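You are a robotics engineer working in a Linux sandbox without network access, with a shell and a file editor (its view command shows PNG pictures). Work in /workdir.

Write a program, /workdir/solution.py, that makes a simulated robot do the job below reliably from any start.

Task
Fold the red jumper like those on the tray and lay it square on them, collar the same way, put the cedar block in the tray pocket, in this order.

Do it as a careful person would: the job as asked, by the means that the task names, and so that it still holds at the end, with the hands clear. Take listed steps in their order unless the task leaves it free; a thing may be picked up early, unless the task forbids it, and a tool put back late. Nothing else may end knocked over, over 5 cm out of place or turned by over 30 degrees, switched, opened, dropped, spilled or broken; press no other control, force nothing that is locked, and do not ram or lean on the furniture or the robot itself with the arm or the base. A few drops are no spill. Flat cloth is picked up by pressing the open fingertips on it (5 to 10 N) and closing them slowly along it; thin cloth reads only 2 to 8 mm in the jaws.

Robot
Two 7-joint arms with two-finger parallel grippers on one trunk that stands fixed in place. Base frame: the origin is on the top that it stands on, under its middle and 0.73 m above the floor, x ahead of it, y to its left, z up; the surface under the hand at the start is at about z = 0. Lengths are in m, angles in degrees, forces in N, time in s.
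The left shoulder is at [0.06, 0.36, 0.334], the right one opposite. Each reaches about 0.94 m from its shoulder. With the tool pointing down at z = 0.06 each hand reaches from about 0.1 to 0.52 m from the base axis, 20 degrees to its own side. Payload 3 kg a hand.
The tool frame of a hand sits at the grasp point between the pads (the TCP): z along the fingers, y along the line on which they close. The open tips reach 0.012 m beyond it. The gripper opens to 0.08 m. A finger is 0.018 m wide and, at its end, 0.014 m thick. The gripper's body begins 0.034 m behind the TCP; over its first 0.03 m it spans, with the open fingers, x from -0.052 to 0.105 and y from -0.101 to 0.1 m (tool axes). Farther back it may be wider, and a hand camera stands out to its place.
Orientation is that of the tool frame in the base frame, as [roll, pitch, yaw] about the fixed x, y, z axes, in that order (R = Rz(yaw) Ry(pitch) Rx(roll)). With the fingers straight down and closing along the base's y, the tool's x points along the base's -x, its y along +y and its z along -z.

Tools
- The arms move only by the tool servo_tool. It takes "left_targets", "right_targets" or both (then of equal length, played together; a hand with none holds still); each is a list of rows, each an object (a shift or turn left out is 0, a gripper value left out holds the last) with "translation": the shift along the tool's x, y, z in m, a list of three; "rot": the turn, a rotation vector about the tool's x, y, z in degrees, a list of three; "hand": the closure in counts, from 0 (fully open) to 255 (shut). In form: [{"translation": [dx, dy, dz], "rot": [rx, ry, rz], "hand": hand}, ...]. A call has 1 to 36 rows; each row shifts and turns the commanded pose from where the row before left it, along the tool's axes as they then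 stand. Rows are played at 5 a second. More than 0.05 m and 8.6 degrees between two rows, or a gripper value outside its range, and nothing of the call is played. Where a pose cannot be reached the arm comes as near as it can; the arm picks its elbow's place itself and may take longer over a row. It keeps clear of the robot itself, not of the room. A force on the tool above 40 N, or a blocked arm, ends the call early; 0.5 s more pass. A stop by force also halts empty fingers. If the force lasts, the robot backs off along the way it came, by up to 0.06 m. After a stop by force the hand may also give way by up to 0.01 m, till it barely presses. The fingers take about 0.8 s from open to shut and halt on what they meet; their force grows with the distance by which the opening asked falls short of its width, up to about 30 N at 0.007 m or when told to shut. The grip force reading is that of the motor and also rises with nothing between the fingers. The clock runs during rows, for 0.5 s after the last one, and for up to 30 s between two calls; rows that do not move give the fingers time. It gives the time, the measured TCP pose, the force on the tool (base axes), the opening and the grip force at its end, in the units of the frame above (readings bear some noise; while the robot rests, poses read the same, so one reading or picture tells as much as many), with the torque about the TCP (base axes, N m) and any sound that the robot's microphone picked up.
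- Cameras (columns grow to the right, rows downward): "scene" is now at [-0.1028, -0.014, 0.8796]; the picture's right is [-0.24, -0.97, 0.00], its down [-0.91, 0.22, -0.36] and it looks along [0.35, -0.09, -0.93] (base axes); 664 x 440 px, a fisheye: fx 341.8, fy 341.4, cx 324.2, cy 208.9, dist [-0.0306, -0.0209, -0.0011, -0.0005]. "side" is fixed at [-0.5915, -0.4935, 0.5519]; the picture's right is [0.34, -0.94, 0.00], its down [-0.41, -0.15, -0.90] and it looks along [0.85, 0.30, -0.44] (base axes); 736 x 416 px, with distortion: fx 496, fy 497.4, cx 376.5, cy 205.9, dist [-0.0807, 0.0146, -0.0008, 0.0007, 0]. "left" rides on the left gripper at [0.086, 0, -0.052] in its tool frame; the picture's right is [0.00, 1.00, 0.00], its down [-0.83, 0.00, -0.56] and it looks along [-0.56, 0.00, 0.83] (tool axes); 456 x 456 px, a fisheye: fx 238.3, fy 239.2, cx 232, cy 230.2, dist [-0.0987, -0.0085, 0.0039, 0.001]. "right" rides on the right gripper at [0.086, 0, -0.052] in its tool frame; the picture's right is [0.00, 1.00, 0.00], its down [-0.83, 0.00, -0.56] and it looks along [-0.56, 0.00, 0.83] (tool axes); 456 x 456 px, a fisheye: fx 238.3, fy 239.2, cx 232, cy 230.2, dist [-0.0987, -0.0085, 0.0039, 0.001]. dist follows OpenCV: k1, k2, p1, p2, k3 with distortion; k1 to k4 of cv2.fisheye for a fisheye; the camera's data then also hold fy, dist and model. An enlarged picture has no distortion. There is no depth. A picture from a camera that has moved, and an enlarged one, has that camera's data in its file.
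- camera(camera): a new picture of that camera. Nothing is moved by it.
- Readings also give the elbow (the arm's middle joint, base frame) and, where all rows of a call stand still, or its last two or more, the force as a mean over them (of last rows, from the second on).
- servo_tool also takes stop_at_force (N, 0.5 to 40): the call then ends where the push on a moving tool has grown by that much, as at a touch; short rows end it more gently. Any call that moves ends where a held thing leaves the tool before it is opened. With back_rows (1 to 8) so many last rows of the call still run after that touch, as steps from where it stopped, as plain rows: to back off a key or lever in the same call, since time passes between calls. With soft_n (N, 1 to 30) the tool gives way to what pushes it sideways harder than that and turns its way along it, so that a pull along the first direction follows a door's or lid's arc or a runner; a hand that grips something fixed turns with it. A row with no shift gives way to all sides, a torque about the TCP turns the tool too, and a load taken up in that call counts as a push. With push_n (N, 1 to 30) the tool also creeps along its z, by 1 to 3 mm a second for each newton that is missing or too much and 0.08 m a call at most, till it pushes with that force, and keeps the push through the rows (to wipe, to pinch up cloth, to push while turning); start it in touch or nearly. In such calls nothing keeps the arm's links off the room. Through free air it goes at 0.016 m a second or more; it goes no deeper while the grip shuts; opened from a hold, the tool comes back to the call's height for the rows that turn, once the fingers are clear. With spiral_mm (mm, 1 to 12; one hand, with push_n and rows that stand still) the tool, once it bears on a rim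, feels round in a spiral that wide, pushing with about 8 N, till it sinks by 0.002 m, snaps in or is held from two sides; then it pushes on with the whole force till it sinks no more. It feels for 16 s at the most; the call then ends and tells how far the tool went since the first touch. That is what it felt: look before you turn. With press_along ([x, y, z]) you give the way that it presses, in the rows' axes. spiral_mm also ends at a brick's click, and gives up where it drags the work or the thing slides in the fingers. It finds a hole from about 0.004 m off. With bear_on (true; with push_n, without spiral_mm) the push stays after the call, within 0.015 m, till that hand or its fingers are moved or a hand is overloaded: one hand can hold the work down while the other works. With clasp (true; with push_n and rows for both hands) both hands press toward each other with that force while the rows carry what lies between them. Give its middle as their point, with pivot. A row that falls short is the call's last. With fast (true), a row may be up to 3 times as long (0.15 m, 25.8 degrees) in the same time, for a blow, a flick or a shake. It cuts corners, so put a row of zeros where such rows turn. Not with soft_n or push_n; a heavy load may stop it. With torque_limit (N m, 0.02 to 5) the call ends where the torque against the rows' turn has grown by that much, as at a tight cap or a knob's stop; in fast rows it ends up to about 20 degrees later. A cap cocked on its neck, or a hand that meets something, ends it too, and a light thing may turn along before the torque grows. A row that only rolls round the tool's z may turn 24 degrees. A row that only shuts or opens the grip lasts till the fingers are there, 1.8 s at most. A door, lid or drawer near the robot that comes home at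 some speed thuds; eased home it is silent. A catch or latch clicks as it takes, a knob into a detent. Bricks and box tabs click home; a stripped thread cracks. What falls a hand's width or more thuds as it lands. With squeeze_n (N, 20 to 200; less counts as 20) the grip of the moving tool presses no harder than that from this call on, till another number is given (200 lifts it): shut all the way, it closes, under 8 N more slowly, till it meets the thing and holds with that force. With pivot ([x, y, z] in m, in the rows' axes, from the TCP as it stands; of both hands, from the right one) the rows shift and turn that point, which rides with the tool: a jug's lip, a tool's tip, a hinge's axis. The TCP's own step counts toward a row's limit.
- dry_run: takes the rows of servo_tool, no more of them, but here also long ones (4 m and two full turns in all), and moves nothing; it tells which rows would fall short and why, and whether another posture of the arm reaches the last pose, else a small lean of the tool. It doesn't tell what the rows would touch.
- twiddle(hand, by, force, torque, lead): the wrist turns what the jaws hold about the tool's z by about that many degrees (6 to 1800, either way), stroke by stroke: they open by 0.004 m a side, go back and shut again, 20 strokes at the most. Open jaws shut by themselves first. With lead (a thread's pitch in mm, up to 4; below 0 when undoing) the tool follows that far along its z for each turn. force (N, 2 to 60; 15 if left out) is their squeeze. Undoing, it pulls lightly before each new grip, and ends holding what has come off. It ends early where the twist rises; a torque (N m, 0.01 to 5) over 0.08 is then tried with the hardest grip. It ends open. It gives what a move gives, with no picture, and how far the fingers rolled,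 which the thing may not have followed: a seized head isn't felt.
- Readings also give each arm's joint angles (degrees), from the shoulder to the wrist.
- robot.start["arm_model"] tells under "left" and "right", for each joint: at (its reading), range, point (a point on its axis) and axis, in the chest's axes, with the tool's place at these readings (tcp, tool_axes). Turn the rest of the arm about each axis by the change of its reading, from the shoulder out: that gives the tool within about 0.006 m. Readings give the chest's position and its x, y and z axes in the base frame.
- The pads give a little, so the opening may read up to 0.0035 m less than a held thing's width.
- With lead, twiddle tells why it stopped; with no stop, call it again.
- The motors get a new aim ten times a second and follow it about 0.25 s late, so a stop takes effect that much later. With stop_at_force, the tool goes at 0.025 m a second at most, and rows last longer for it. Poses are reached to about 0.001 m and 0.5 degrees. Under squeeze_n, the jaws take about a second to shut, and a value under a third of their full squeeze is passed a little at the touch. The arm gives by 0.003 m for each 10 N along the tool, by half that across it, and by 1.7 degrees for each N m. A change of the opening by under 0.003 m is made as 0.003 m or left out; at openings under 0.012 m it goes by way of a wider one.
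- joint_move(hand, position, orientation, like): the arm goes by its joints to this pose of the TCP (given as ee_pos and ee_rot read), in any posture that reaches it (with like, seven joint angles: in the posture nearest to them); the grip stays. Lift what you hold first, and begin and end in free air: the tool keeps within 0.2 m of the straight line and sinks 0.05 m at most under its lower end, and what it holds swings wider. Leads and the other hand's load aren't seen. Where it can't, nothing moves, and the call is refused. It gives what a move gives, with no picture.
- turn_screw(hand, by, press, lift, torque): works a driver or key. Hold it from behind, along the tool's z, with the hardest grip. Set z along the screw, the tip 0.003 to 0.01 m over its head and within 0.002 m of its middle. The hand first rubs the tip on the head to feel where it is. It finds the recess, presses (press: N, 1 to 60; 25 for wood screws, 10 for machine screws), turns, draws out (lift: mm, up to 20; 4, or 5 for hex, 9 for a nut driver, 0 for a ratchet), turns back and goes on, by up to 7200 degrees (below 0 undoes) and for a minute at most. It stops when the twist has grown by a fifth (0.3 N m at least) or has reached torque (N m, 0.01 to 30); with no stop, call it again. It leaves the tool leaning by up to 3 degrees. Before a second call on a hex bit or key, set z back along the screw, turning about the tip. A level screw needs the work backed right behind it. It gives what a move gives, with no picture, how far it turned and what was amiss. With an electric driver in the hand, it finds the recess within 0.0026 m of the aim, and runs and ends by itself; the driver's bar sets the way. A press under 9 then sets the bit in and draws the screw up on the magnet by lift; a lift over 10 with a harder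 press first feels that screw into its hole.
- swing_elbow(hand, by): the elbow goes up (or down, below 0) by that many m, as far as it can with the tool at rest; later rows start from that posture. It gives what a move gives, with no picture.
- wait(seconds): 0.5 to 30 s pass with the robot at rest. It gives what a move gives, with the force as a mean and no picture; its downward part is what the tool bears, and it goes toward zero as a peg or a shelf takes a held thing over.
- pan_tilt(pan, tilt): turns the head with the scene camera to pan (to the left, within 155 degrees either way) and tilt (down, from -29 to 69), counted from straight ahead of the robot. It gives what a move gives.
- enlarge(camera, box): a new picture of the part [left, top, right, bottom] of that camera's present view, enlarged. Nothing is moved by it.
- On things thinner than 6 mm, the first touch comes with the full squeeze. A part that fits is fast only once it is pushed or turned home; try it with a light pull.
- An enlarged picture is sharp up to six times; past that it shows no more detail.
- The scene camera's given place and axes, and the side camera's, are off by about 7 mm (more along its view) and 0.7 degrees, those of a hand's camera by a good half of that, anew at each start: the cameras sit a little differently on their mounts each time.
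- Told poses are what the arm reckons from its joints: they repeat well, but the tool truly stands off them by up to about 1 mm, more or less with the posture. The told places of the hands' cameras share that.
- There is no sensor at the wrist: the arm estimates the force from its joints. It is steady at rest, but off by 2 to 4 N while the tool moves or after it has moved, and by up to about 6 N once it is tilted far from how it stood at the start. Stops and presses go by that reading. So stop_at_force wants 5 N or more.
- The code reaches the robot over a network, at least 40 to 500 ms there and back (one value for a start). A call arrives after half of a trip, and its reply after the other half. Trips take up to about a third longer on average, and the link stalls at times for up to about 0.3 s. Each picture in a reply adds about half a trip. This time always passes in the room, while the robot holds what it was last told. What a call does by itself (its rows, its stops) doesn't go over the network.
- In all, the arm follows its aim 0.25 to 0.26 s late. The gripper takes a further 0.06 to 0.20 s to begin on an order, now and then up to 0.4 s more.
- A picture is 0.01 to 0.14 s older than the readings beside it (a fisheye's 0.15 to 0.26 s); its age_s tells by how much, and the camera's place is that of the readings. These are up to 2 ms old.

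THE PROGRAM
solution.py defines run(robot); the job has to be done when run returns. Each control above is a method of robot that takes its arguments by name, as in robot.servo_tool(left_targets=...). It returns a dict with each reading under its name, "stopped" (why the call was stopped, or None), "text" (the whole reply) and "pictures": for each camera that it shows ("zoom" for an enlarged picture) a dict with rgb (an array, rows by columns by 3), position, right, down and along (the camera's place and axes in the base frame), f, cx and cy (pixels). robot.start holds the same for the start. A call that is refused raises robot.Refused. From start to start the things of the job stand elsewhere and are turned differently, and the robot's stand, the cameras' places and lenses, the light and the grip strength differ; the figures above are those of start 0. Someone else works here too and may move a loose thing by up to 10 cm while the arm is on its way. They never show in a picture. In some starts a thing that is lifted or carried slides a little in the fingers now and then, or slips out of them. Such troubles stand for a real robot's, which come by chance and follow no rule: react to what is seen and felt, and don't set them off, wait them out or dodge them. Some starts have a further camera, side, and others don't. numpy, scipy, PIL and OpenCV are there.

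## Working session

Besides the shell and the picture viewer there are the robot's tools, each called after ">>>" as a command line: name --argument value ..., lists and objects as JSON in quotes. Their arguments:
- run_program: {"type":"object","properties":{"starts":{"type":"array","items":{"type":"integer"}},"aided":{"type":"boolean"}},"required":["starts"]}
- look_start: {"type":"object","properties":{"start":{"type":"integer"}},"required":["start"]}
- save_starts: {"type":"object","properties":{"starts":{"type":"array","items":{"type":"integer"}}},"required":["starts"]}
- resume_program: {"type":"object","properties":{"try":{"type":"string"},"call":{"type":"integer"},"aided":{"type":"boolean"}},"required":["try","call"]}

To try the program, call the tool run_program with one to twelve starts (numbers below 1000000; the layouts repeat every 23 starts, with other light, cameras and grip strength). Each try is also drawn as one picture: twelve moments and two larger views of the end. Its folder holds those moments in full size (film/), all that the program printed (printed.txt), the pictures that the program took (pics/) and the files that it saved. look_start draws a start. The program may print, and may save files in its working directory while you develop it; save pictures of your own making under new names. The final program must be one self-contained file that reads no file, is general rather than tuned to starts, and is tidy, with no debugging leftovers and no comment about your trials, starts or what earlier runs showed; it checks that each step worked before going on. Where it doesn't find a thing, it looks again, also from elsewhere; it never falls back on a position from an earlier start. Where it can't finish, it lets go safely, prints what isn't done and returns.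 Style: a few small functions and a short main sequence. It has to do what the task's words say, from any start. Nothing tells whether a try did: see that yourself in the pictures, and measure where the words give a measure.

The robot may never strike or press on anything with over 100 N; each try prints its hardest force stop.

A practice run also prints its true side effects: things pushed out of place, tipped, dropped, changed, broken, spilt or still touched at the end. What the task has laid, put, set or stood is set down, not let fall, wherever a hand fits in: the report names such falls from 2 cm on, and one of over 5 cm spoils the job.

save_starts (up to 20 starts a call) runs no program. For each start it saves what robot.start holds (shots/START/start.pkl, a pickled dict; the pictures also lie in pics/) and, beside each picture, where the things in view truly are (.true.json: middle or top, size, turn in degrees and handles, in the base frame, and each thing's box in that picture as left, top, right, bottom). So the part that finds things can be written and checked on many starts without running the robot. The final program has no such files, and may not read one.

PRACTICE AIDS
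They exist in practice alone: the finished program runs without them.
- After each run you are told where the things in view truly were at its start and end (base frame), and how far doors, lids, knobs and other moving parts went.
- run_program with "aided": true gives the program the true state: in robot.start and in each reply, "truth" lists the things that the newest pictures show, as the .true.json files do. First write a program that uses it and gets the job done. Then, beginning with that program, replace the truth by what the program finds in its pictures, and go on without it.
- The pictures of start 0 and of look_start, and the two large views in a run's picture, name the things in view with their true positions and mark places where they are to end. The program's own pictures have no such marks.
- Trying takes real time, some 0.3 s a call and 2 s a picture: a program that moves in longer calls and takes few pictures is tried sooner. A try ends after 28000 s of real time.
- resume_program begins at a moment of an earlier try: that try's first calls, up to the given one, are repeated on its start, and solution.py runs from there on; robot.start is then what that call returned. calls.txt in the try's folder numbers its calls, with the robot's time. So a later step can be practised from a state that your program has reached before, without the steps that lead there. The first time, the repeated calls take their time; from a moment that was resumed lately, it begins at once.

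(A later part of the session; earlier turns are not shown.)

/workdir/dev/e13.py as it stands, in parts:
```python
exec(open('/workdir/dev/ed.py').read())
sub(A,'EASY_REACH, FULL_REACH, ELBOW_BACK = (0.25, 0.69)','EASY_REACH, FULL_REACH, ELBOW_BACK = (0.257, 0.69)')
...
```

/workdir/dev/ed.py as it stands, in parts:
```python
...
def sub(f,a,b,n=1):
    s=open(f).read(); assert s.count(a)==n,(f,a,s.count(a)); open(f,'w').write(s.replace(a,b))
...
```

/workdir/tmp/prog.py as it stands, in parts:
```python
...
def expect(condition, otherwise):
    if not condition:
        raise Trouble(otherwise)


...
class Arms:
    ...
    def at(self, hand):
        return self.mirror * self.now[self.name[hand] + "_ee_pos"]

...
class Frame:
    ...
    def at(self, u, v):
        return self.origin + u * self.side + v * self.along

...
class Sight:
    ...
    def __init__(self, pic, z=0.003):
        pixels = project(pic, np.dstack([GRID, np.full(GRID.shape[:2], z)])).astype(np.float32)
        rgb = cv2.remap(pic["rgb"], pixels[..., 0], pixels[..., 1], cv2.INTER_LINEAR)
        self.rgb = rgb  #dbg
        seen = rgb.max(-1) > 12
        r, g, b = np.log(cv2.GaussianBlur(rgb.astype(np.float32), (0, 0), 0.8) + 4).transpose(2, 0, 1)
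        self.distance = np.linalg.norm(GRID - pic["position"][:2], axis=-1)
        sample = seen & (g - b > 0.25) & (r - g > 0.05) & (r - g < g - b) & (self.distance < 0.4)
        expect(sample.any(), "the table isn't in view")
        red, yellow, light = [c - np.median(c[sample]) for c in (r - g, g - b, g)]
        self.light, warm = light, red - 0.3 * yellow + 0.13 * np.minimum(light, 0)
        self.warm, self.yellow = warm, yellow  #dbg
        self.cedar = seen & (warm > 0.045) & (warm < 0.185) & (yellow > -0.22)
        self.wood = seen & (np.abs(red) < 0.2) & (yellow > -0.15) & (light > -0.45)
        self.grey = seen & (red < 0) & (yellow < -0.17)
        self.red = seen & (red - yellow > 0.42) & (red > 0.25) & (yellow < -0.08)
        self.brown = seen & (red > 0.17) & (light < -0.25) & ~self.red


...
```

```bash
cd /workdir; head -c 29000 fin/c_job.py
```

```text
def pinch(b, spots, width, floor=0.0, rows=6, steps=1, force=7):
    """Press the open fingertips on the cloth and close them along it."""
    for hand, p in spots.items():
        b.go(hand, p + 0.09 * UP)
    if DRY:  #dbg
        b.move({h: [p + UP * (0.07 if p[1] > 0.45 and p[0] < 0.42 else 0.01)] for h, p in spots.items()}, opening=width)  #dbg
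        return b.fingers(list(spots), 0)  #dbg
    for again in (0, 1):
        b.move({h: [p] for h, p in spots.items()}, opening=width)
        b.play({h: [{"translation": [0, 0, 0]}] * (rows + 3 * again) for h in spots}, push_n=force)
        for part in np.linspace(1, 0, steps + 1)[1:-1]:
            b.play({h: [{"hand": counts(width * part)}] + [{"translation": [0, 0, 0]}] * 4 for h in spots}, push_n=force)
        bare = {h: b.at(h)[2] < floor + 0.0138 - 0.0008 * again for h in spots}
        closing = [{"hand": counts(width * part)} for part in np.array([0.6, 0.3, 0]) / steps]
        if not b.play({h: [{"translation": [0, 0, -0.003 * bare[h]]}] + closing for h in spots}):
            b.fingers(list(spots), 0)
        spots = {h: p for h, p in spots.items() if not b.has_cloth(h)}
        if not spots:
            return
        log('MISSED', list(spots))  #dbg
        b.move({h: [p + 0.03 * UP] for h, p in spots.items()}, opening=width)
    raise Trouble("the fingers didn't catch the cloth")


def pair(b, middle, z, half, side, liked=(0, 0), yaws=None):
    """Poses of both hands at either side of a place, with one lean that is in reach of both."""
    leans = np.mgrid[-55:56:2.5, -40:41:2.5].reshape(2, -1).T
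    if DRY: z = max(z, 0.09)  #dbg
    yaws = yaws or {h: heading(side) - 180 * (h == NEAR) for h in HANDS}
    poses = {h: pose(middle + SIDE[h] * half * side, z, yaws[h], -10 * SIDE[h] * side) for h in HANDS}
    cost = np.linalg.norm(leans - liked, axis=1) + 1e4 * sum(b.strain(h, p, leans + p[4:]) for h, p in poses.items())
    return {h: p + np.r_[0, 0, 0, 0, leans[np.argmin(cost)]] for h, p in poses.items()}


def hanging_place(table):
    return np.array([np.clip(table.edge - 0.1, 0.35, 0.44), np.clip(table.rim + 0.18, 0.2, 0.33)])


def take_end(b, near, way=None):
    """Pinch an end of the jumper with the near hand, and tell by how much the hand is turned from the sleeve's way."""
    def find(pic):
        cloth = Cloth(pic, b.ground(near) + 0.005)
        return cloth.cuff(way or (0, 1)) if way or np.ptp(cloth.points[:, 1]) > 0.45 else cloth.tip()
    b.tag = 'heap'  #dbg
    (first, _), (xy, inward) = [search(b, NEAR, (max(near[0], 0.25), near[1]), find, 0.45, yaw) for yaw in (-90, 90)]
    log('end', first, xy, inward, b.truth()['own_corners'][:2, :2].ravel() if b.truth() else '')  #dbg
    if np.linalg.norm(first - xy) < 0.03:
        xy = (first + xy) / 2
    floor = PILE_TOP * (b.ground(xy) == PILE_TOP)
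    pinch(b, {NEAR: b.stance(NEAR, xy, floor + 0.019, inward)}, 0.045, floor)
    return b.aim[NEAR][3] - inward


def pick_up(b, table):
    """Take the jumper by a cuff if one sticks out, else by the near corner of its fold."""
    b.tag = 'where'  #dbg
    points = search(b, NEAR, (0.3, 0.4), Cloth, 0.45).points
    middle = points.mean(0)
    log('where', middle, np.ptp(points, axis=0))  #dbg
    if middle[1] > 0.5:
        return take_end(b, np.array([0.25, 0.6]))
    return take_end(b, middle, (table.ahead * (-0.6 if table.on_pile(middle) else 0.6), 1))


def trail(b, table, yaw):
    """Hang the jumper up and lower it sideways, so that its lowest end trails on the table; tells where that end is."""
    (x, y), here = hanging_place(table), b.aim[NEAR]
    first = np.clip(here[3], -130, 140)
    b.go(FAR, HOME[FAR])
    b.move({NEAR: [pose(0.8 * here[:2] + 0.2 * np.array([x, 0.52]), np.clip(here[2] + 0.23, 0.25, 0.45), first),
                   pose((x + 0.04, 0.52), 0.62, (yaw + first) / 2), pose((x, y - 0.08), HANG_HEIGHT, yaw)]}, rest=3)
    b.shot('hangscene', [x, y, 0.35], 0.3)  #dbg
    if b.truth(): log('hang yaw', yaw, 'neck off', wrap(heading(b.truth()['neck'][:2] - b.at(NEAR)[:2]) - (-10 if table.ahead > 0 else 190)), 'length', HANG_HEIGHT - b.truth()['own_corners'][:2, 2].min(), 'held', b.truth()['own_corners'][:2, 2].argmax())  #dbg
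    b.move({NEAR: [pose((x, y + dy), z, yaw) for dy, z in ((-0.04, 0.73), (0.08, 0.71), (0.41, 0.42))]}, speed=0.18)
    b.go(FAR, view((x - 0.02, y - 0.08), 0.3, 90, 5))
    b.tag = 'trail'  #dbg
    if DRY: return np.array([x, y - 0.03]), 90  #dbg
    expect(b.has_cloth(NEAR), "the jumper slipped out")
    with suppress(Trouble):
        return Cloth(b.snap(FAR), 0.008).cuff((0, -1))
    return b.at(NEAR)[:2], 90


def take_both_cuffs(b, table, yaw, swap):
    """If the jumper hangs short, the near hand takes its lowest end instead; an odd number of times swaps the cuffs."""
    x, y = hanging_place(table)
    for changes in range(5):
        xy, inward = trail(b, table, yaw)
        log('cuff', xy, 'beyond', xy[1] - y, inward)  #dbg
        if xy[1] < y + 0.1 and changes % 2 == swap:
            return pinch(b, {FAR: b.stance(FAR, xy, 0.019, inward, [0])}, 0.05)
        b.move({NEAR: [pose((x, y), 0.7, yaw), pose((x - 0.1, y + 0.48), 0.05, yaw)]}, speed=0.2)
        b.let_go([NEAR])
        take_end(b, np.array([x - 0.03, y + 0.2]), (0, -1))
    raise Trouble("no cuff was found")


def spread(b, table):
    """Stretch the jumper between its cuffs and lay it down doubled; the near hand keeps its hold."""
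    (x, y), yaw = hanging_place(table), b.aim[NEAR][3]
    middle = max(table.rim + 0.2, 0.38 if table.ahead > 0 else 0.2)
    first, last = (0.23, table.edge - 0.095) if table.ahead > 0 else (table.edge + 0.08, table.edge - 0.24)

    def both(part, z, half, lean=0):
        xy = {h: np.array([first + part * (last - first), middle + SIDE[h] * half]) for h in HANDS}
        if DRY: z = max(z, 0.09)  #dbg
        low = {h: table.ground(xy[h] + [(0, 0), (0.05, 0), (-lean / 270, 0)]).max() + 0.04 for h in HANDS}
        return {h: pose(xy[h], max(z, low[h]), yaw if h == NEAR else 90, (lean, 10 * (h == FAR))) for h in HANDS}
    b.move({NEAR: [pose((x, y + 0.41), 0.42, yaw), pose((x - 0.02, middle + 0.31), 0.4, yaw)],
            FAR: [pose((x, y - 0.1), 0.25, 90, (0, 15)), pose((x - 0.02, middle - 0.31), 0.4, 90, (0, 20))]})
    b.together(both(0, 0.34, 0.315))
    b.tr()  #dbg
    b.feel(both(0, 0.34, 0.385), 0.015)
    half = (b.at(NEAR)[1] - b.at(FAR)[1]) / 2 - 0.006
    log('taut', half); b.tr(); b.shot('T', [first, middle, 0.22])  #dbg
    if DRY: half = 0.35  #dbg
    else:  #dbg
      \expect(all(map(b.has_cloth, HANDS)), "a cuff slipped out")
    lean = 30 * (table.ahead > 0)
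    b.together(both(0.07, 0.25, half), both(0.7, 0.105, half, 0.6 * lean), both(1, 0.045, half, lean), speed=0.15)
    b.tr()  #dbg
    down, pile = both(0.87, 0.025, half - 0.008), table.pile()
    if table.on_pile(down[FAR][:2], 0.05):
        down[FAR][:3] = (*pile.at(*np.clip(pile.of(down[FAR][:2]), (-0.025, -0.01), (0.025, 0.01))), PILE_TOP + 0.04)
    b.together({h: p - 0.015 * UP for h, p in down.items()}, speed=0.12)
    b.let_go([FAR], 0.035)
    return Frame((last - 0.04 * table.ahead, middle), (-table.ahead, 0))


def lay_out(b, table):
    """Get the jumper to lie flat and doubled, sleeves out, with its lower half on top."""
    yaw, swap = 30 * table.ahead - 90 + pick_up(b, table), False
    for turn in (0, 40, 0, -40):
        try:
            take_both_cuffs(b, table, np.clip(wrap(yaw + turn + 19) - 19, -130, 92), swap)
            swap = False
            f = spread(b, table)
            b.go(FAR, view(f.at(-0.16, 0.09), 0.34, 90, -10))
            b.tag = 'Tlay'  #dbg
            if DRY: b.let_go([NEAR], 0.035); return f, 0.2, 0.25  #dbg
            cloth = Cloth(b.snap(FAR))
            f, lengths, hem = cloth.body(f)
            log('Tlay', f.origin, 'turn', f.turn, 'lengths', lengths, 'hem', hem, 'neck', *([f.of(b.truth()['neck'][:2]), b.truth()['neck'][2], 'cuff', b.truth()['own_corners'][:2, 1].argmax()] if b.truth() else '')); b.shot('Tzoom', [*f.at(0, 0.1), 0], 0.17, FAR)  #dbg
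            expect(0.175 < lengths.mean() < 0.23 and np.ptp(lengths) < 0.012 and 0.235 < hem < 0.285, "it didn't lie flat")
            swap = cloth.shoulders_show(f)
            expect(not swap, "its collar lay on top")
            b.let_go([NEAR], 0.035)
            return f, lengths.mean(), hem
        except Trouble as trouble:
            log('TROUBLE', traceback.format_exc()[-300:])  #dbg
            if not b.has_cloth(NEAR):
                raise
            print(f"Hanging the jumper up again: {trouble}")
            if b.width(FAR) < 0.02:
                b.let_go([FAR])
    raise Trouble("the jumper wouldn't lie flat")


def level_hem(b, f, length, hem):
    """Lift the hem and lay it just short of the collar, so that the body is folded in half."""
    half = hem / 2 - 0.017
    spots = {NEAR: b.stance(NEAR, f.at(half, length - 0.012), 0.019, f.turn - 90, (0, 180)),
             FAR: b.stance(FAR, f.at(-half, length - 0.012), 0.019, f.turn + 90, [0])}
    spots[FAR][4:] = 12 * toward(spots[FAR][3])
    b.go(FAR, spots[FAR] + 0.09 * UP)
    pinch(b, spots, 0.044)

    def both(v, z):
        return pair(b, b.inside(f.at(0, v)), z, half + 0.002, f.side, yaws={h: spots[h][3] for h in HANDS})
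    b.together(both(0.11, 0.14), both(0.03, 0.19), both(-0.02, 0.205), both(-0.06, 0.145), speed=0.13)
    b.tr(); b.shot('open', [*f.at(0, 0.07), 0], 0.22)  #dbg
    b.together(both(0.025, 0.125), both(0.088, 0.07), both(0.115, 0.026), speed=0.13)
    b.let_go(HANDS)
    b.tag = 'hem'  #dbg
    if DRY: search(b, NEAR, f.at(0, 0.06), Cloth); return Frame(f.at(0, -0.035), f.along), 0.175  #dbg
    cloth = search(b, NEAR, f.at(0, 0.06), Cloth)
    f, lengths, hem = cloth.body(f)
    log('hem', f.origin, 'turn', f.turn, 'lengths', lengths, 'hem', hem, 'neck', f.of(b.truth()['neck'][:2]) if b.truth() else '', 'caps', f.of(b.truth()['own_corners'][2:, :2]).ravel() if b.truth() else '')  #dbg
    expect(0.16 < lengths.mean() < 0.2 and np.ptp(lengths) < 0.02, "the body isn't folded in half")
    return f, lengths.mean()


def fold_sleeve(b, table, f, s):
    """Draw a sleeve across the body, which turns that side in with it, and leave its cuff beside the collar."""
    hand, xy = FAR if s < 0 and table.ahead < 0 else NEAR, f.at(s * 0.34, 0.05)
    level = table.ground(xy) + 0.008
    b.tag = 'cuffview'  #dbg
    if DRY: search(b, hand, xy, Cloth, level + 0.3, 0); xy, inward = (table.pile().at(0.025, 0.01), 100) if s < 0 and table.ahead < 0 else (f.at(s * 0.36, 0.03), -90 * s)  #dbg
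    else:  #dbg
      \xy, inward = search(b, hand, xy, lambda pic: Cloth(pic, level).cuff(s * f.side), level + 0.3, 0)
    floor = PILE_TOP * table.on_pile(xy)
    log('cuff', hand, xy, f.of(xy), inward, floor)  #dbg
    pinch(b, {hand: b.stance(hand, xy - 0.003 * toward(inward), floor + 0.019, wrap(2 * inward - 180) / 2, [0])}, 0.044, floor)
    if b.truth(): b.tr()  #dbg
    yaw = b.aim[hand][3]
    turn = np.clip(yaw + 120 * s * table.ahead, *((-180, 100) if hand == NEAR else (-40, 250))) - yaw

    def at(u, v, z, part):
        xy = b.inside(f.at(s * u, v))
        cramped = (xy[1] > 0.1 and xy[0] < 0.3) * min(1, z / 0.15 + 0.7 * (v < 0))
        if DRY: z = max(z, 0.09)  #dbg
        p = b.eased(hand, pose(xy, z, yaw + part * turn, (cramped * (-35 if hand == FAR else -50), 0)))
        p[:3] -= 0.012 * rotation(p)[:, 2]
        return p
    slack = 0.008 if s < 0 else 0.007 - 0.012 * table.ahead
    b.move({hand: [at(0.26, -0.015, 0.13 - slack / 2, 0.25), at(0.1, -0.025, 0.205 - slack, 0.55), at(-0.065, -0.03, 0.18 - slack, 0.7)]}, speed=0.15)
    b.tr(); b.shot('peel', [*f.at(0, 0.07), 0], 0.22)  #dbg
    b.move({hand: [at(-0.08, 0.03, 0.105, 0.8), at(-0.068, 0.1, 0.06, 1), at(-0.055, 0.13, 0.022, 1)]}, speed=0.12)
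    b.tr()  #dbg
    if not DRY:  #dbg
      \expect(b.has_cloth(hand), "a cuff slipped out")
    b.let_go([hand])


def measure_bundle(b, f, length):
    """The frame on the middle of the folded jumper's fold, and its length from there to the collar."""
    b.tag = 'two'  #dbg
    cloth = search(b, NEAR, f.at(0, 0.09), lambda pic: Cloth(pic, 0.012))
    if DRY: return f, 0.175  #dbg
    u, v = f.of(cloth.points).T
    sides = span(u[(v > 0.07) & (v < 0.12)])
    top = min(np.mean([span(v[np.abs(u - at) < 0.015])[1] for at in (-0.06, 0.06)]), length + 0.008)
    log('package', top, sides, np.ptp(sides), 'ends', span(u[v < 0.04]), span(u[v > 0.12]), 'v', span(v), 'height', b.truth()['top_z'] if b.truth() else '')  #dbg
    expect(0.16 < np.ptp(sides) < 0.218 and top > 0.16, "the folded jumper hasn't the pile's size")
    return Frame(f.at(sides.mean(), 0), f.along), top


def lay_on_pile(b, table, f, length):
    """Take the bundle by its collar end with both hands and turn it over onto the pile."""
    bite = 0.055 if table.ahead > 0 else 0.064
    free = length - 0.068
    pinch(b, {h: b.eased(h, pose(f.at(0.066 * SIDE[h], free + bite / 2), 0.028, heading(f.side) - 180 * (h == NEAR),
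                                 (13 - 10 * SIDE[h]) * f.side - (4.5 - 1.5 * table.ahead) * f.along)) for h in HANDS},
          bite, rows=10, steps=3, force=9)
    tips = np.array([f.of((b.at(h) + 0.012 * b.axes(h)[:, 2])[:2]) for h in HANDS])
    aside, half = tips[:, 0].mean(), np.ptp(tips[:, 0]) / 2 + 0.004
    log('tips', tips.ravel(), 'aside', aside, 'half', half)  #dbg
    b.together(*[pair(b, f.at(0, free + v), z, half, f.side, (-12, 10)) for v, z in ((0.005, 0.1), (-0.035, 0.2), (-0.015, 0.27))], speed=0.13)
    b.tr(); b.shot('carry', camera='side')  #dbg
    pile, skew = table.pile(), 0.009 + 0.004 * table.ahead

    def at(v, z, lean, u=0):
        xy = pile.at(aside + u, v)
        return pair(b, xy, PILE_TOP + z, half, pile.side, -pile.along * max(lean, min((0.22 - xy[0]) * 400, 45)) * (table.ahead > 0))
    start, end = -0.108 + 0.01 * table.ahead, free - length / 2 + 0.012
    b.together(at(0.04 * table.ahead - 0.04, 0.21, 15), at(start, free + 0.04, 25, skew), speed=0.15, rest=2)
    b.tr(); b.shot('over', camera='side')  #dbg
    b.together(at(start, free + 0.012, 25, skew), at(start + 0.04, free + 0.002, 25, skew), at(end - 0.025, 0.07, 25), at(end, 0.043, 25), speed=0.1)
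    b.tr(); b.shot('down', camera='side')  #dbg
    b.fingers(HANDS, 0.045)
    b.together(at(end + 0.01, 0.052, 20), at(end + 0.07, 0.05, 10), at(end + 0.08, 0.14, 10), speed=0.1)
    b.move({h: [pose((0.36, pile.origin[1] + 0.2 * SIDE[h]), 0.26, -70 * SIDE[h])] for h in HANDS})
    if b.truth(): check_pile(b, table, False)  #dbg


def pat(b, table):
    """Press the jumper flat on the pile, at its shoulders and between them."""
    pile = table.pile()
    spots = [b.stance(FAR, pile.at(u, v), PILE_TOP + 0.028, heading(pile.side), [0]) for u, v in ((0.055, 0.025), (0, -0.015), (-0.055, 0.025))]
    b.go(NEAR, HOME[NEAR])
    b.go(FAR, spots[0] + 0.06 * UP)
    b.move({FAR: [p + z * UP for p in spots for z in (0.04, 0, 0.04)] + [spots[-1] + 0.12 * UP]}, opening=0.055, speed=0.1)


def look_at_pile(b, table, find):
    x, y = table.pile().origin
    return search(b, FAR, (max(x, 0.25), y), find)


def check_pile(b, table, judge=True):
    """See that the jumper lies smooth and square on the pile, in its size, with the collar on top."""
    b.tag = 'final'  #dbg
    cloth, pile = look_at_pile(b, table, lambda pic: Cloth(pic, PILE_TOP + 0.016)), table.pile()
    edges = np.array([span(c) for c in pile.of(cloth.points).T])
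    size, off = np.ptp(edges, axis=1), edges - np.outer(table.size / 2, (-1, 1))
    dark, u, v = cloth.lines(pile, (edges[0].mean(), edges[1, 1]))
    inner = ndimage.binary_erosion(cloth.mask, iterations=5)
    log('FINAL size', size, 'pile', table.size, 'off', off.ravel(), 'fill', len(cloth.points) * CELL ** 2 / size.prod(), 'neck', float(np.percentile(dark[inner & (np.abs(u) < 0.03) & (v > -0.065)], 95)), 'shoulders', float(np.percentile(dark[inner & (np.abs(u) > 0.05) & (np.abs(v + 0.06) < 0.025)], 95)), 'truth', pile.of(b.truth()['corners'][:, :2]).ravel() if b.truth() else '', *([b.truth()['top_z'], b.truth()['centre'][2]] if b.truth() else [])); b.shot('finalzoom', [*table.pile().origin, 0.07], 0.14, FAR); b.shot('end', camera='side')  #dbg
    if not judge: return  #dbg
    expect(np.abs(off).max() < 0.024 and np.abs(size - table.size).max() < 0.028, "the jumper's edges are off those of the pile")
    expect(len(cloth.points) * CELL ** 2 > 0.88 * size.prod(), "the jumper isn't square")
    expect(np.percentile(dark[inner & (np.abs(u) > 0.05) & (np.abs(v + 0.06) < 0.025)], 95) < 0.063, "the jumper is crumpled")
    expect(np.percentile(dark[inner & (np.abs(u) < 0.03) & (v > -0.065)], 95) > 0.028, "the collar doesn't show")


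def put_jumper(b, table):
    f, length, hem = lay_out(b, table)
    if getattr(b, 'redo', 0): return  #dbg
    f, length = level_hem(b, f, length, hem)
    for s in (-1, 1):
        fold_sleeve(b, table, f, s)
    b.tag = 'tray2'  #dbg
    vars(table).update(vars(look_at_pile(b, table, Table)))
    log('table', table.edge, 'rim', table.rim, 'pile', table.pile().origin, table.pile().along, table.size)  #dbg
    lay_on_pile(b, table, *measure_bundle(b, f, length))
    pat(b, table)
    check_pile(b, table)


def first_in_reach(b, hand, poses, above):
    """The first of the poses that the hand can come down to from this far above, and leave again."""
    for p in poses:
        if b.clear(hand, p, p[None, 4:], -0.008)[0] and b.reaches(hand, [p + above * UP, p, p + above * UP, b.aim[hand]]):
            log('chosen', hand, p)  #dbg
            return p
    raise Trouble(f"the {b.name[hand]} hand can't get there with the block")


def look_for_block(b, table, near):
    b.tag = 'blockview'  #dbg
    return search(b, FAR, near, lambda pic: find_block(pic, table))


def take_block(b, table, hand, block, skews, leans):
    """Grip the block, by its sides (skew 0) or its ends (90), and lift it; tells how the hand leans to keep it level."""
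    b.go(other(hand), AWAY[other(hand)])
    entry = b.above(hand, block)
    b.go(hand, entry)
    grips = [(2 * min(abs(skew), abs(skew - 90) + 12) + lean + 2 * abs(tip) + 0.1 * abs(yaw - entry[3]), yaw, lean, tip)
             for skew in skews for yaw in block[3] + skew + np.array([-360, -180, 0, 180]) if abs(yaw - entry[3]) < 115
             for lean in leans for tip in (0, 10, -10)[:len(leans)]]
    p = first_in_reach(b, hand, [pose(block, block[2], yaw, tip * toward(yaw + 90) - lean * toward(yaw))
                                 for _, yaw, lean, tip in sorted(grips)], 0.06)
    b.move({hand: [p + 0.06 * UP]}, opening=0.08)
    b.tag = 'block'  #dbg
    with suppress(Trouble):
        block = find_block(b.snap(hand), table)
    if b.truth('cedar block'): log('block true', b.truth('cedar block')['centre'], b.truth('cedar block')['yaw'])  #dbg
    expect(np.linalg.norm(block[:3] - p[:3]) < 0.02, "the block isn't where it was")
    for aside in (0, 0.005, -0.005):
        p[:2] = block[:2] + aside * toward(p[3] + 90)
        b.move({hand: [p + 0.025 * UP]})
        if b.feel({hand: p}) or b.at(hand)[2] < p[2] + 0.004:
            b.fingers([hand], 0)
            b.move({hand: [p + 0.06 * UP, entry]}, speed=0.18)
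            expect(b.width(hand) > 0.015, "the fingers missed the block")
            return -p[4:] @ toward(p[3])
        b.move({hand: [b.aim[hand] + 0.015 * UP]})
    raise Trouble("the fingers landed on the block")


def set_block(b, hand, places):
    """Carry the block to the first of the poses that is in reach, lower it till it stands, and let go."""
    p = first_in_reach(b, hand, places, 0.14)
    b.move({hand: [p + 0.14 * UP, p + 0.035 * UP]}, speed=0.18)
    expect(b.width(hand) > 0.015, "the block slipped out")
    for _ in range(2):
        if b.at(hand)[2] > p[2] + 0.015:
            b.feel({hand: p - 0.002 * UP})
    expect(b.at(hand)[2] < p[2] + 0.018, "the block didn't come down all the way")
    b.let_go([hand], min(b.width(hand) + 0.025, 0.08), 0.14)
    b.go(hand, HOME[hand])


def park_block(b, table, block=None):
    """Move the block out of the jumper's way, to where it is easy to take by its ends."""
    block = look_for_block(b, table, (0.27, 0.05)) if block is None else block
    hand = NEAR if block[1] > min(0, 0.15 - 1.3 * block[0]) else FAR
    lean = take_block(b, table, hand, block, (0, 15, -15, 30, -30, 40, -40, 90), range(0, 45, 5))
    yaws = b.aim[hand][3] + np.array([0, 30, -30, 60, -60, 90, -90, 120])
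    set_block(b, hand, [pose(table.park, BLOCK_GRIP, yaw, -lean * toward(yaw)) for yaw in yaws])


def pocket_block(b, table):
    """Take the block by its ends, set it down in the tray's pocket and see that it lies there."""
    block = look_for_block(b, table, table.park)
    if table.in_pocket(block[:2]):
        return
    if np.linalg.norm(block[:2] - table.park) > 0.04:
        park_block(b, table, block)
        block = look_for_block(b, table, table.park)
    hand = FAR if table.ahead > 0 else NEAR
    take_block(b, table, hand, block, [90], [0])
    yaw = wrap(heading(table.tray.along) + 90 * SIDE[hand]) - 90 * SIDE[hand]
    set_block(b, hand, [pose(table.tray.at(u, 0), BLOCK_GRIP + POCKET_FLOOR, yaw + turn) for turn in (0, 12, -12) for u in (0, -0.04, 0.04)])
    expect(table.in_pocket(look_for_block(b, table, b.inside(table.tray.origin))[:2]), "the block isn't in the pocket")


def face_jumper(b):
    """Turn to the side that the jumper lies on; the side that the hands start on is searched first."""
    side = 1 if b.at(NEAR)[1] + b.at(FAR)[1] > 0 else -1
    b.tag = 'side'  #dbg
    try:
        b.face(side)
        search(b, NEAR, (0.3, 0.6), Cloth)
    except Trouble:
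        b.face(-side)
        search(b, NEAR, (0.3, 0.6), Cloth)


def attempt(b, times, step, *arguments):
    for left in reversed(range(times)):
        try:
            return step(b, *arguments)
        except Trouble as trouble:
            log('TROUBLE', traceback.format_exc()[-400:])  #dbg
            b.put_down()
            if not left:
                raise


def run(robot):
    b = Arms(robot)
    try:
        face_jumper(b)
        b.call("pan_tilt", pan=0, tilt=60)
        b.tag = 'tray'  #dbg
        table = search(b, FAR, (0.27, 0), Table)
        log('table', table.edge, 'rim', table.rim, 'pile', table.pile().origin, table.pile().along, table.size)  #dbg
        b.wall, b.ground = table.edge + 0.008 if table.edge > 0.55 else np.inf, table.ground
        b.free = {NEAR: (0.33, table.rim + 0.22), FAR: table.park}
        b.reach = FULL_REACH
        attempt(b, 6, park_block, table)
        b.reach = EASY_REACH
        b.call('pan_tilt', pan=b.mirror[1] * 35, tilt=60); b.shot('scene')  #dbg
        try:
            attempt(b, TRIES, put_jumper, table)
        except Trouble as trouble:
            print(f"Not done: the jumper doesn't lie neatly on the pile ({trouble})")
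        if REDO: b.redo = 1; log('REDO'); attempt(b, 1, put_jumper, table); return  #dbg
        table.top, b.reach = PILE_TOP + 0.04, FULL_REACH
        if not BLOCKS: return  #dbg
        b.call('pan_tilt', pan=0, tilt=60)  #dbg
        attempt(b, 6, pocket_block, table)
    except Trouble as trouble:
        log('GAVE UP', traceback.format_exc()[-600:]); b.shot('end', camera='side'); b.shot('end')  #dbg
        print(f"Not done: {trouble}")
```

```bash
cd /workdir; cat dev/col2.py; echo ------; cat dev/fake.py; echo -----; cat dev/fs.py; echo ----; cat dev/ns.py; echo ----; cat fin/make.py; cat dev/ed.py; cat dev/t10.py
```

```text
exec(open('/workdir/dev/kin.py').read())
np.set_printoptions(suppress=True,precision=3,linewidth=200)
T9=np.linspace(0,1,9)[:,None]
def body(h,q):
    x,R,P,A=fk(h,q); z=R[:,2]; s=1 if h=='right' else -1; a=s*A[5]; W=P[4]; f=A[4]*np.sign(A[4]@(W-P[3]))
    w7=x-0.207*z
    parts={'upper':(P[1],P[3],0.065),'fore':(W-0.33*f,W-0.2*f,0.06),'bar':(W-0.2*f+0.05*a,W+0.085*a,0.035),'hub':(W,W+0.08*a,0.048),'l6':(W,w7,0.046),'l7':(w7-0.04*z,w7+0.1*z,0.046),
      'palm':(x-0.065*z-0.075*R[:,1],x-0.065*z+0.075*R[:,1],0.034),'cam':(x-0.06*z,x-0.06*z+0.086*R[:,0],0.025)}
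    names=np.repeat(list(parts),9); pts=np.vstack([p+T9*(e-p) for p,e,r in parts.values()]); rad=np.repeat([r for *_,r in parts.values()],9)
    return names,pts,rad
def gap(N,F):
    d=np.linalg.norm(N[1][:,None]-F[1][None],axis=2)-N[2][:,None]-F[2][None]
    i,j=np.unravel_index(d.argmin(),d.shape); return d.min(),N[0][i],F[0][j]
def clearance(qn,qf,near):
    return gap(body(near,qn),body('left' if near=='right' else 'right',qf))
------
# fake.py [layouts] : kinematic dry simulation of tmp/prog.py (built with DRY=True); V=1 prints every call
import os,sys,json,re,inspect,collections
os.chdir('/workdir/tmp'); src=open('/workdir/tmp/prog.py').read().replace('if DRY: z = max(z, 0.09)','pass').replace('(0.07 if p[1] > 0.45 and p[0] < 0.42 else 0.01)','-0.004')
for a in sys.argv[2:]:
    x,y=a.split('=>'); assert x in src,x; src=src.replace(x,y)
exec(compile(src,'prog','exec')); _n=__name__; __name__='x'; exec(open('/workdir/dev/col.py').read()); __name__=_n
EDGE={0:.625,1:.632,2:.463,3:.469,4:.621,5:.622,7:.63,8:.417,9:.636,10:.629,12:.473,13:.627,14:.634,15:.463,16:.627,18:.619,19:.469,20:.64,21:.631,6:0.45,17:0.45}
FB=(2,3,6,8,12,15,17,19); T25=np.linspace(0,1,12)[:,None]; V=int(os.environ.get('V',0))
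LO,HI=np.array(M['left']['range']).T
def null(h,q):
    x,R,P,A=fk(h,q); J=np.vstack([np.cross(A,x-P).T,A.T]); return np.linalg.svd(J)[2][-1],x,R,P
def climb(h,q,cost,step=3):
    _,x,R,_=null(h,q)
    for _ in range(70):
        n=null(h,q)[0]; c=[ik(h,x,R,q+s*step*n,4) for s in (1,-1)]; c=[k for k,e in c if e<1e-3]
        if not c: break
        best=min(c,key=cost)
        if cost(best)>=cost(q)-1e-6: break
        q=best
    return q
class Fake:
    class Refused(Exception): pass
    def __init__(s,n):
        s.n=n; st=pickle.load(open(f'/workdir/shots/{n}/start.pkl','rb')); s.q={h:np.array(st[h+'_joint angles']) for h in ('left','right')}
        s.B=n in FB; s.near='left' if s.B else 'right'; s.m=np.array([1,1 if s.B else -1,1]); s.t=0; s.w={'left':0.08,'right':0.08}; s.bad=collections.OrderedDict(); s.k=0
        s.start={**st,**s.reply(),'pictures':{}}; s.edge=EDGE.get(n,0.625)
        s.things={t['name']:t for f in ('scene','left','right','side') if os.path.exists(f'/workdir/shots/{n}/pics/000_{f}.true.json') for t in json.load(open(f'/workdir/shots/{n}/pics/000_{f}.true.json'))['things']}
    def reply(s,text=''):
        r={'time':s.t,'stopped':None,'text':text,'chest position':[0,0,0.334]}
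        for h,q in s.q.items():
            x,R,P,A=fk(h,q); r.update({h+'_ee_pos':x,h+'_ee_rot':Rot.from_matrix(R).as_euler('xyz',degrees=True),h+'_gripper_width':s.w[h],h+'_force':[0,0,0],h+'_joint angles':q,h+'_elbow':P[3]})
        return r
    def where(s):
        f=[x for x in inspect.stack(0) if x.filename=='prog' and 'self' not in x.frame.f_locals and x.function not in('run','attempt','put_jumper','<listcomp>','<lambda>')]
        return '/'.join(f'{x.function}:{x.lineno}' for x in f[:2][::-1])
    def flag(s,what,val,q):
        key=(s.at,what)
        if key not in s.bad or val<s.bad[key][0]: s.bad[key]=(val,{h:(v.round().astype(int).tolist()) for h,v in q.items()},[(fk(h,q[h])[0]*s.m).round(2).tolist() for h in (s.near,s.far)])
    def test(s,q):
        s.far='right' if s.near=='left' else 'left'
        C={h:{k:(a[0]+T25*(a[1]-a[0]))*s.m for k,a in caps(h,q[h]).items()} for h in q}; RAD=dict(upper=0.075,fore=0.065,w56=0.075,w7=0.06,palm=0.04,cam=0.035)
        d,i,j=min((np.linalg.norm(a[:,None]-b[None],axis=2).min()-RAD[i]-RAD[j],i,j) for i,a in C[s.near].items() for j,b in C[s.far].items())
        if d<0.025: s.flag(f'arms {i}-{j}',d,q)
        for h,name in ((s.near,'near'),(s.far,'far')):
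            up=fk(h,q[h])[2][2]
            if s.B and up[0]<-0.13: s.flag(name+' backwall',up[0]+0.17,q)
            for k,a in C[h].items():
                if not s.B and k not in('palm','cam') and a[:,0].max()+RAD[k]>s.edge+0.02: s.flag(f'{name} {k} wall',s.edge+0.03-a[:,0].max()-RAD[k],q)
                dm=np.linalg.norm(a[:,:2]-(-0.1,0),axis=1).min()-RAD[k]-0.05
                if dm<0.02 and not ('block' in s.at and k in('palm','cam','w7')): s.flag(f'{name} {k} mast',dm,q)
    def rows(s,q,kw,test):
        q=dict(q); tg={h:kw[h+'_targets'] for h in q if h+'_targets' in kw}; P={h:fk(h,q[h])[:2] for h in tg}; short=0
        for i in range(len(next(iter(tg.values())))):
            for h in tg:
                r=tg[h][i]; x,R=P[h]; d=np.array(r.get('translation',[0,0,0])); w=np.array(r.get('rot',[0,0,0]),float)
                n=int(max(np.linalg.norm(d)/0.03,np.linalg.norm(w)/5))+1
                for k in range(1,n+1): q[h],e=ik(h,x+R@d*k/n,R@Rot.from_rotvec(w*k/n,degrees=True).as_matrix(),q[h],8)
                P[h]=x+R@d,R@Rot.from_rotvec(w,degrees=True).as_matrix(); short=max(short,e)
                if test and 'hand' in r: s.w[h]=0.08*(1-r['hand']/255) if r['hand']<255 else (0.032 if 'block' in s.at else 0.005)
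                if test and e>0.004: s.flag(('near' if h==s.near else 'far')+' short',-e,q)
            if test: s.test(q); s.t+=0.2
        return q,short
    def said(s,name):
        if V: print(name[:5],s.at,*[f"{(fk(h,s.q[h])[0]*s.m).round(2)} {s.q[h].round().astype(int)}" for h in (s.near,'right' if s.near=='left' else 'left')])
    def servo_tool(s,**kw):
        s.at=s.where(); s.q,_=s.rows(s.q,kw,True); s.t+=0.7; s.said('servo'); return s.reply()
    def dry_run(s,**kw):
        return {'text':'every row is in reach' if s.rows(s.q,kw,False)[1]<0.004 else 'short'}
    def joint_move(s,hand,position,orientation,like):
        s.at=s.where(); q,e=ik(hand,np.array(position),Rot.from_euler('xyz',orientation,degrees=True).as_matrix(),np.clip(like,LO if hand=='left' else np.array(M['right']['range'])[:,0],np.array(M[hand]['range'])[:,1]))
        if e>0.003: s.flag('joint refused',0,s.q); raise s.Refused('no')
        q=climb(hand,q,lambda k:np.linalg.norm(k-like))
        for k in np.linspace(s.q[hand],q,12): s.test({**s.q,hand:k})
        s.q[hand]=q; s.t+=3; s.said('joint'); return s.reply()
    def swing_elbow(s,hand,by):
        s.at=s.where(); z=fk(hand,s.q[hand])[2][3][2]+by; s.q[hand]=climb(hand,s.q[hand],lambda k:abs(fk(hand,k)[2][3][2]-z)); s.test(s.q); s.t+=1.5; s.flag('SWING '+('near' if hand==s.near else 'far'),0,s.q); s.said('swing'); return s.reply()
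    def pan_tilt(s,**k): return s.reply()
log=save=lambda *a:None
Arms.snap=Arms.show=lambda s,h:None
_Table=Table
def sim(n):
    global Table,Cloth,find_block,check_pile
    r=Fake(n); th=r.things; m=r.m[:2]
    pocket=np.array(th['tray pocket']['top'][:2])*m; along=toward(th['tray pocket']['yaw']+90)*m; along*=np.sign(along[0])*(1 if r.B else -1)
    t=_Table.__new__(_Table); t.tray=Frame(pocket,along); t.edge=r.edge; t.spot=np.array([0,0.176]); t.size=np.array([0.185,0.185]); t.neckline=-1
    body=inspect.cleandoc(src[src.index('        side = np.array([self.tray.at(TRAY'):src.index('    def pile(self)')].join(['\n','']))
    exec(body,globals(),{'self':t}) if False else exec(body,{**globals(),'self':t})
    Table=lambda pic:t
    c=np.array(th['red jumper']['own_corners'][1][:2])*m; mid=np.array(th['red jumper']['centre'][:2])*m
    class Cloth:
        def __init__(s,*a): s.points=np.array([c,mid])
        def tip(s): return c+0.01*unit(mid-c),heading(mid-c)
    state={'p':pose(np.array(th['cedar block']['centre'][:2])*m,BLOCK_GRIP,th['cedar block']['yaw']*m[1])}
    def find_block(pic,table): return state['p'].copy()
    lg=Arms.let_go
    def let_go(s,hands,width=0.03,rise=0.09):
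        if width>0.05: state['p']=pose(s.aim[hands[0]],BLOCK_GRIP,s.aim[hands[0]][3])
        lg(s,hands,width,rise)
    Arms.let_go=let_go; check_pile=lambda b,table,j=0:search(b,FAR,(max(table.pile().origin[0],0.25),table.pile().origin[1]),lambda p:0)
    run(r); Arms.let_go=lg
    out=[f'== {n} {"AB"[r.B]} t={r.t:.0f} pile {t.pile().origin.round(2)} {heading(t.pile().along):.0f}']
    for (at,what),(v,q,p) in r.bad.items():
        if re.search(os.environ.get('F','.'),at+' '+what) and v<float(os.environ.get('T',0.012)): out.append(f'  {at} {what} {v:.3f} {p}'+(f' {list(q.values())}' if os.environ.get('Q') else ''))
    return '\n'.join(out)
import multiprocessing as mp
L=[int(v) for v in sys.argv[1].split(',')] if sys.argv[1]!='all' else sorted(range(23),key=lambda n:n in FB)
with mp.get_context('fork').Pool(2) as pool:
    for o in pool.imap(sim,L): print(o,flush=True)
-----
import re,collections
D=collections.OrderedDict(); n=None
for l in open('/workdir/tmp/f.txt'):
    if l.startswith('=='): n=l.split()[1]+l.split()[2]; continue
    m=re.match(r'  (\S+) (.*?) (-?\d\.\d+) (.*)',l)
    if not m: D.setdefault((l.strip()[:80],''),[]).append((0,n,'')); continue
    D.setdefault((m[1],m[2]),[]).append((float(m[3]),n,m[4]))
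for k,v in sorted(D.items(),key=lambda kv:[int(x) for x in re.findall(r':(\d+)',kv[0][0])]): v.sort(); print(*k,v[0][0],v[0][2],'|',' '.join(x[1] for x in v))
----
exec(open('/workdir/dev/col2.py').read())
def rotm(p):
    return (Rot.from_rotvec([p[5],-p[4],0],degrees=True)*Rot.from_euler('z',p[3],degrees=True)).as_matrix()@np.diag([-1.,1,-1])
def family(h,p,side,n=40,step=6):
    "null-space postures for mirrored pose p; near arm = left"
    x=np.array(p[:3],float); R=rotm(p); sh=np.array([0.06,0.36*side]); d=x[:2]-sh; sw=np.degrees(np.arctan2(d[1],d[0]))
    q,e=ik(h,x,R,[-side*sw,90*(np.linalg.norm(d)-0.2-p[2]),0,120,0,55,side*(p[3]-sw)])
    out=[]
    for s in (1,-1):
        k=q.copy(); last=None; o=[]
        for _ in range(n):
            xx,RR,P,A=fk(h,k); J=np.vstack([np.cross(A,xx-P).T,A.T]); v=np.linalg.svd(J)[2][-1]
            v=v*np.sign(v@last) if last is not None else v*s; last=v
            k,e=ik(h,x,R,k+step*v,10)
            if e>1e-3: break
            o.append(k)
        out.append(o)
    return out[1][::-1]+[q]+out[0]
----
# make.py [final] [NAME=VALUE ...]: lines ending in #dbg are dropped for the final; a line whose indent ends in "  \" belongs to a #dbg branch above it
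import sys,re
src=''.join(open(f'/workdir/fin/{n}.py').read() for n in ('a_arms','b_see','c_job'))
final='final' in sys.argv
out=[]
for l in src.split('\n'):
    m=re.match(r'^( *)  \\(.*)$',l)
    if l.rstrip().endswith('#dbg') and final: continue
    if m: l=m.group(1)+('' if final else '    ')+m.group(2)
    out.append(l)
src='\n'.join(out)
if not final:
    flags=dict(DRY='False',BLOCKS='True',VAR='K%2',REDO='False',TRIES='3'); flags.update(a.split('=',1) for a in sys.argv[1:] if '=' in a)
    src=src.replace("K = START // 23  #dbg","K = START // 23  #dbg\n"+'\n'.join(f'{k} = {v}' for k,v in flags.items()))
compile(src,'solution.py','exec')
open('/workdir/tmp/prog.py' if 'tmp' in sys.argv else '/workdir/solution.py','w').write(src)
print(len(out),'lines')
A,B,C='/workdir/fin/a_arms.py','/workdir/fin/b_see.py','/workdir/fin/c_job.py'
def sub(f,a,b,n=1):
    s=open(f).read(); assert s.count(a)==n,(f,a,s.count(a)); open(f,'w').write(s.replace(a,b))
def between(f,a,z,new):
    s=open(f).read(); i=s.index(a); j=s.index(z,i) if z else len(s); open(f,'w').write(s[:i]+new+s[j:])
# regression of Table and find_block on stored hand-camera pictures
import os,sys,glob,pickle
os.chdir('/workdir/tmp'); src=open('/workdir/tmp/prog.py').read()
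for a in sys.argv[2:]:
    x,y=a.split('=>'); assert x in src,x; src=src.replace(x,y)
exec(compile(src,'prog','exec')); log=lambda *a:None
def one(d):
    out=[]; fs=sorted(glob.glob(d+'/*_tray.pkl')); t0=None
    for f in fs+sorted(glob.glob(d+'/*_tray2.pkl')):
        p=pickle.load(open(f,'rb'))
        try: t=Table(p)
        except Trouble as e: out.append(f'{f[14:]} TABLE {e}'); continue
        if t0 is None: t0=t
        g=p['all'].get('tray pocket'); 
        e=np.linalg.norm(t.tray.origin-g['top'][:2]) if g and 'top' in g else 0
        if abs(t.edge-t0.edge)>0.015 or e>0.012 or np.abs(t.size-0.182).max()>0.012: out.append(f'{f[14:]} edge {t.edge:.3f} {t0.edge:.3f} pocket err {e:.3f} size {t.size.round(3)}')
    n=0
    if t0 is None: return out,0
    two=sorted(glob.glob(d+'/*_two.pkl'))
    for f in sorted(glob.glob(d+'/*_block*.pkl')):
        p=pickle.load(open(f,'rb')); g=p['all'].get('cedar block'); n+=1
        t0.top=PILE_TOP+0.04*bool(two and f>two[0])
        try:
            k=find_block(p,t0)
            if g is None: out.append(f'{f[14:]} found w/o truth {k[:3].round(3)}') if p['all'] else 0
            elif np.linalg.norm(k[:2]-g['centre'][:2])>0.014 or abs(wrap(2*(k[3]-g['yaw']))/2)>8: out.append(f'{f[14:]} err {(k[:2]-g["centre"][:2]).round(3)} {wrap(2*(k[3]-g["yaw"]))/2:.0f}')
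        except Trouble as e:
            if g is not None: out.append(f'{f[14:]} MISS {g["centre"].round(2)} cam {p["position"].round(2)}')
    return out,n
import multiprocessing as mp
D=[d for r in sys.argv[1].split(',') for d in sorted(glob.glob(f'/workdir/runs/{r}_start*'))]
with mp.get_context('fork').Pool(2) as pool:
    N=0
    for o,n in pool.imap(one,D):
        N+=n
        for l in o: print(l)
print(N,'block pictures')
```

```bash
cd /workdir; cat > tmp/e1.py <<'EOF'
exec(open('/workdir/dev/ed.py').read())
sub(B,'''        expect(sample.any(), "the table isn't in view")
''','''        expect(sample.any(), "the table isn't in view")
        sample &= g > np.percentile(g[sample], 90) - 0.35
''')
sub(C,"b.at(hand)[2] < p[2] + 0.004","b.at(hand)[2] < p[2] + 0.01")
EOF
python3 tmp/e1.py; export OMP_NUM_THREADS=1; python3 fin/make.py tmp; time python3 dev/t10.py 029,032,033; echo; echo WITH X; python3 dev/t10.py 029,032,033 "(self.distance < 0.4)=>(self.distance < 0.4) & (GRID[..., 0] < 0.4)"; cat dev/kin.py; cat dev/col.py | head -30
```

```text
987 lines
029_start2/010_tray.pkl edge 0.463 0.463 pocket err 0.011 size [0.169 0.178]
029_start26/008_tray.pkl edge 0.467 0.467 pocket err 0.013 size [0.171 0.179]
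029_start84/015_block.pkl err [ 0.    -0.016] -0
032_start100/016_block.pkl err [-0.001 -0.015] -2
032_start42/031_block.pkl err [-0.005 -0.019] 0
032_start67/036_block.pkl MISS [0.02 0.15 0.01] cam [0.05 0.24 0.17]
033_start146/144_blockview.pkl MISS [ 0.37 -0.35  0.01] cam [ 0.39 -0.56  0.41]
033_start146/154_blockview.pkl err [-0.025  0.108] 42
033_start146/164_blockview.pkl MISS [ 0.37 -0.35  0.01] cam [ 0.39 -0.56  0.41]
033_start146/169_block.pkl MISS [ 0.37 -0.35  0.01] cam [ 0.36 -0.19  0.17]
033_start146/188_blockview.pkl MISS [ 0.37 -0.35  0.01] cam [ 0.39 -0.56  0.41]
146 block pictures

WITH X
029_start2/010_tray.pkl edge 0.461 0.461 pocket err 0.011 size [0.169 0.178]
029_start26/008_tray.pkl edge 0.467 0.467 pocket err 0.013 size [0.171 0.179]
029_start84/015_block.pkl err [ 0.    -0.016] 3
032_start100/016_block.pkl err [-0.001 -0.015] -2
032_start42/031_block.pkl err [-0.005 -0.018] 0
032_start67/036_block.pkl MISS [0.02 0.15 0.01] cam [0.05 0.24 0.17]
033_start146/169_block.pkl MISS [ 0.37 -0.35  0.01] cam [ 0.36 -0.19  0.17]
146 block pictures
import numpy as np
from scipy.spatial.transform import Rotation as Rot
import pickle
M = pickle.load(open('/workdir/shots/0/start.pkl','rb'))['arm_model']
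CH = np.array([0,0,0.334])
def rod(a, t):
    K = np.array([[0,-a[2],a[1]],[a[2],0,-a[0]],[-a[1],a[0],0]])
    return np.eye(3)+np.sin(t)*K+(1-np.cos(t))*K@K
def fk(h, q):
    m = M[h]; R = np.eye(3); t = np.zeros(3); pts=[]; axes=[]
    for i in range(7):
        a = np.array(m['axis'][i]); a=a/np.linalg.norm(a); p = np.array(m['point'][i])
        pts.append(R@p+t+CH); axes.append(R@a)
        Ri = rod(a, np.radians(q[i]-m['at'][i]))
        t = t + R@(p-Ri@p); R = R@Ri
    return R@np.array(m['tcp'])+t+CH, R@np.array(m['tool_axes']).T, np.array(pts), np.array(axes)
def ik(h, p, R, q0, it=100):
    q = np.array(q0,float); lo,hi = np.array(M[h]['range']).T
    for _ in range(it):
        x,Rx,pts,axes = fk(h,q)
        e = np.r_[p-x, 0.3*Rot.from_matrix(R@Rx.T).as_rotvec()]
        if np.linalg.norm(e)<3e-4: break
        J = np.vstack([np.cross(axes,x-pts).T, 0.3*axes.T])
        free = np.ones(7)
        for _ in range(3):
            Jf = J*free
            dq = np.degrees(Jf.T@np.linalg.solve(Jf@Jf.T+1e-4*np.eye(6), e))
            hit = ((q>=hi-1e-6)&(dq>0))|((q<=lo+1e-6)&(dq<0))
            if not hit.any(): break
            free[hit]=0
        q = np.clip(q+dq*min(1,10/np.abs(dq).max()),lo,hi)
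    return q, np.linalg.norm(e)
exec(open('/workdir/dev/kin.py').read())
np.set_printoptions(suppress=True,precision=3,linewidth=200)
def caps(h,q):
    x,R,P,A=fk(h,q); z=R[:,2]
    w7=x-0.207*z
    return {'upper':(P[1],P[3]),'fore':(P[3],P[4]),'w56':(P[4]-0.03*A[5],P[4]+0.03*A[5]),'w7':(x-0.26*z,x-0.1*z),'palm':(x-0.06*z-0.075*R[:,1],x-0.06*z+0.075*R[:,1]),'cam':(x-0.06*z,x-0.06*z+0.086*R[:,0])}
def seg(a,b):
    t=np.linspace(0,1,25)[:,None]; return np.linalg.norm((a[0]+t*(a[1]-a[0]))[:,None]-(b[0]+t*(b[1]-b[0]))[None],axis=2).min()
def pairs(qn,qf,near):
    far='left' if near=='right' else 'right'
    N,F=caps(near,qn),caps(far,qf)
    return sorted((round(seg(a,b),3),i,j) for i,a in N.items() for j,b in F.items())[:5]
if __name__=='__main__':
  for lab,qn,qf,near in [('113 ok',[-53,18,41,161,54,1,-158],[68,53,-4,86,0,28,-24],'right'),('115 meet',[2,6,-13,160,40,18,-140],[63,51,-1,84,2,34,-29],'right'),
    ('151 meet',[-40,5,26,161,31,16,-134],[-88,-60,143,82,47,41,-51],'right'),('B90 ok',[-37,12,30,164,-17,14,-80],[55,42,6,104,16,30,-45],'left'),('B92 ok',[-44,-39,33,157,29,86,-121],[54,22,8,97,17,69,-36],'left'),
    ('69 meet',[-1,35,-37,120,36,36,-148],[43,47,33,62,-25,75,-17],'right')]:
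    print(lab,pairs(qn,qf,near))
    for h,q in ((near,qn),('left' if near=='right' else 'right',qf)):
        x,R,P,A=fk(h,q); m=np.array([1,1 if near=='left' else -1,1]); print('   tcp',x*m,'elbow',P[3]*m,'wrist',P[4]*m,'w7',(x-0.207*R[:,2])*m)
real	0m17.656s
user	0m27.348s
sys	0m5.230s
```

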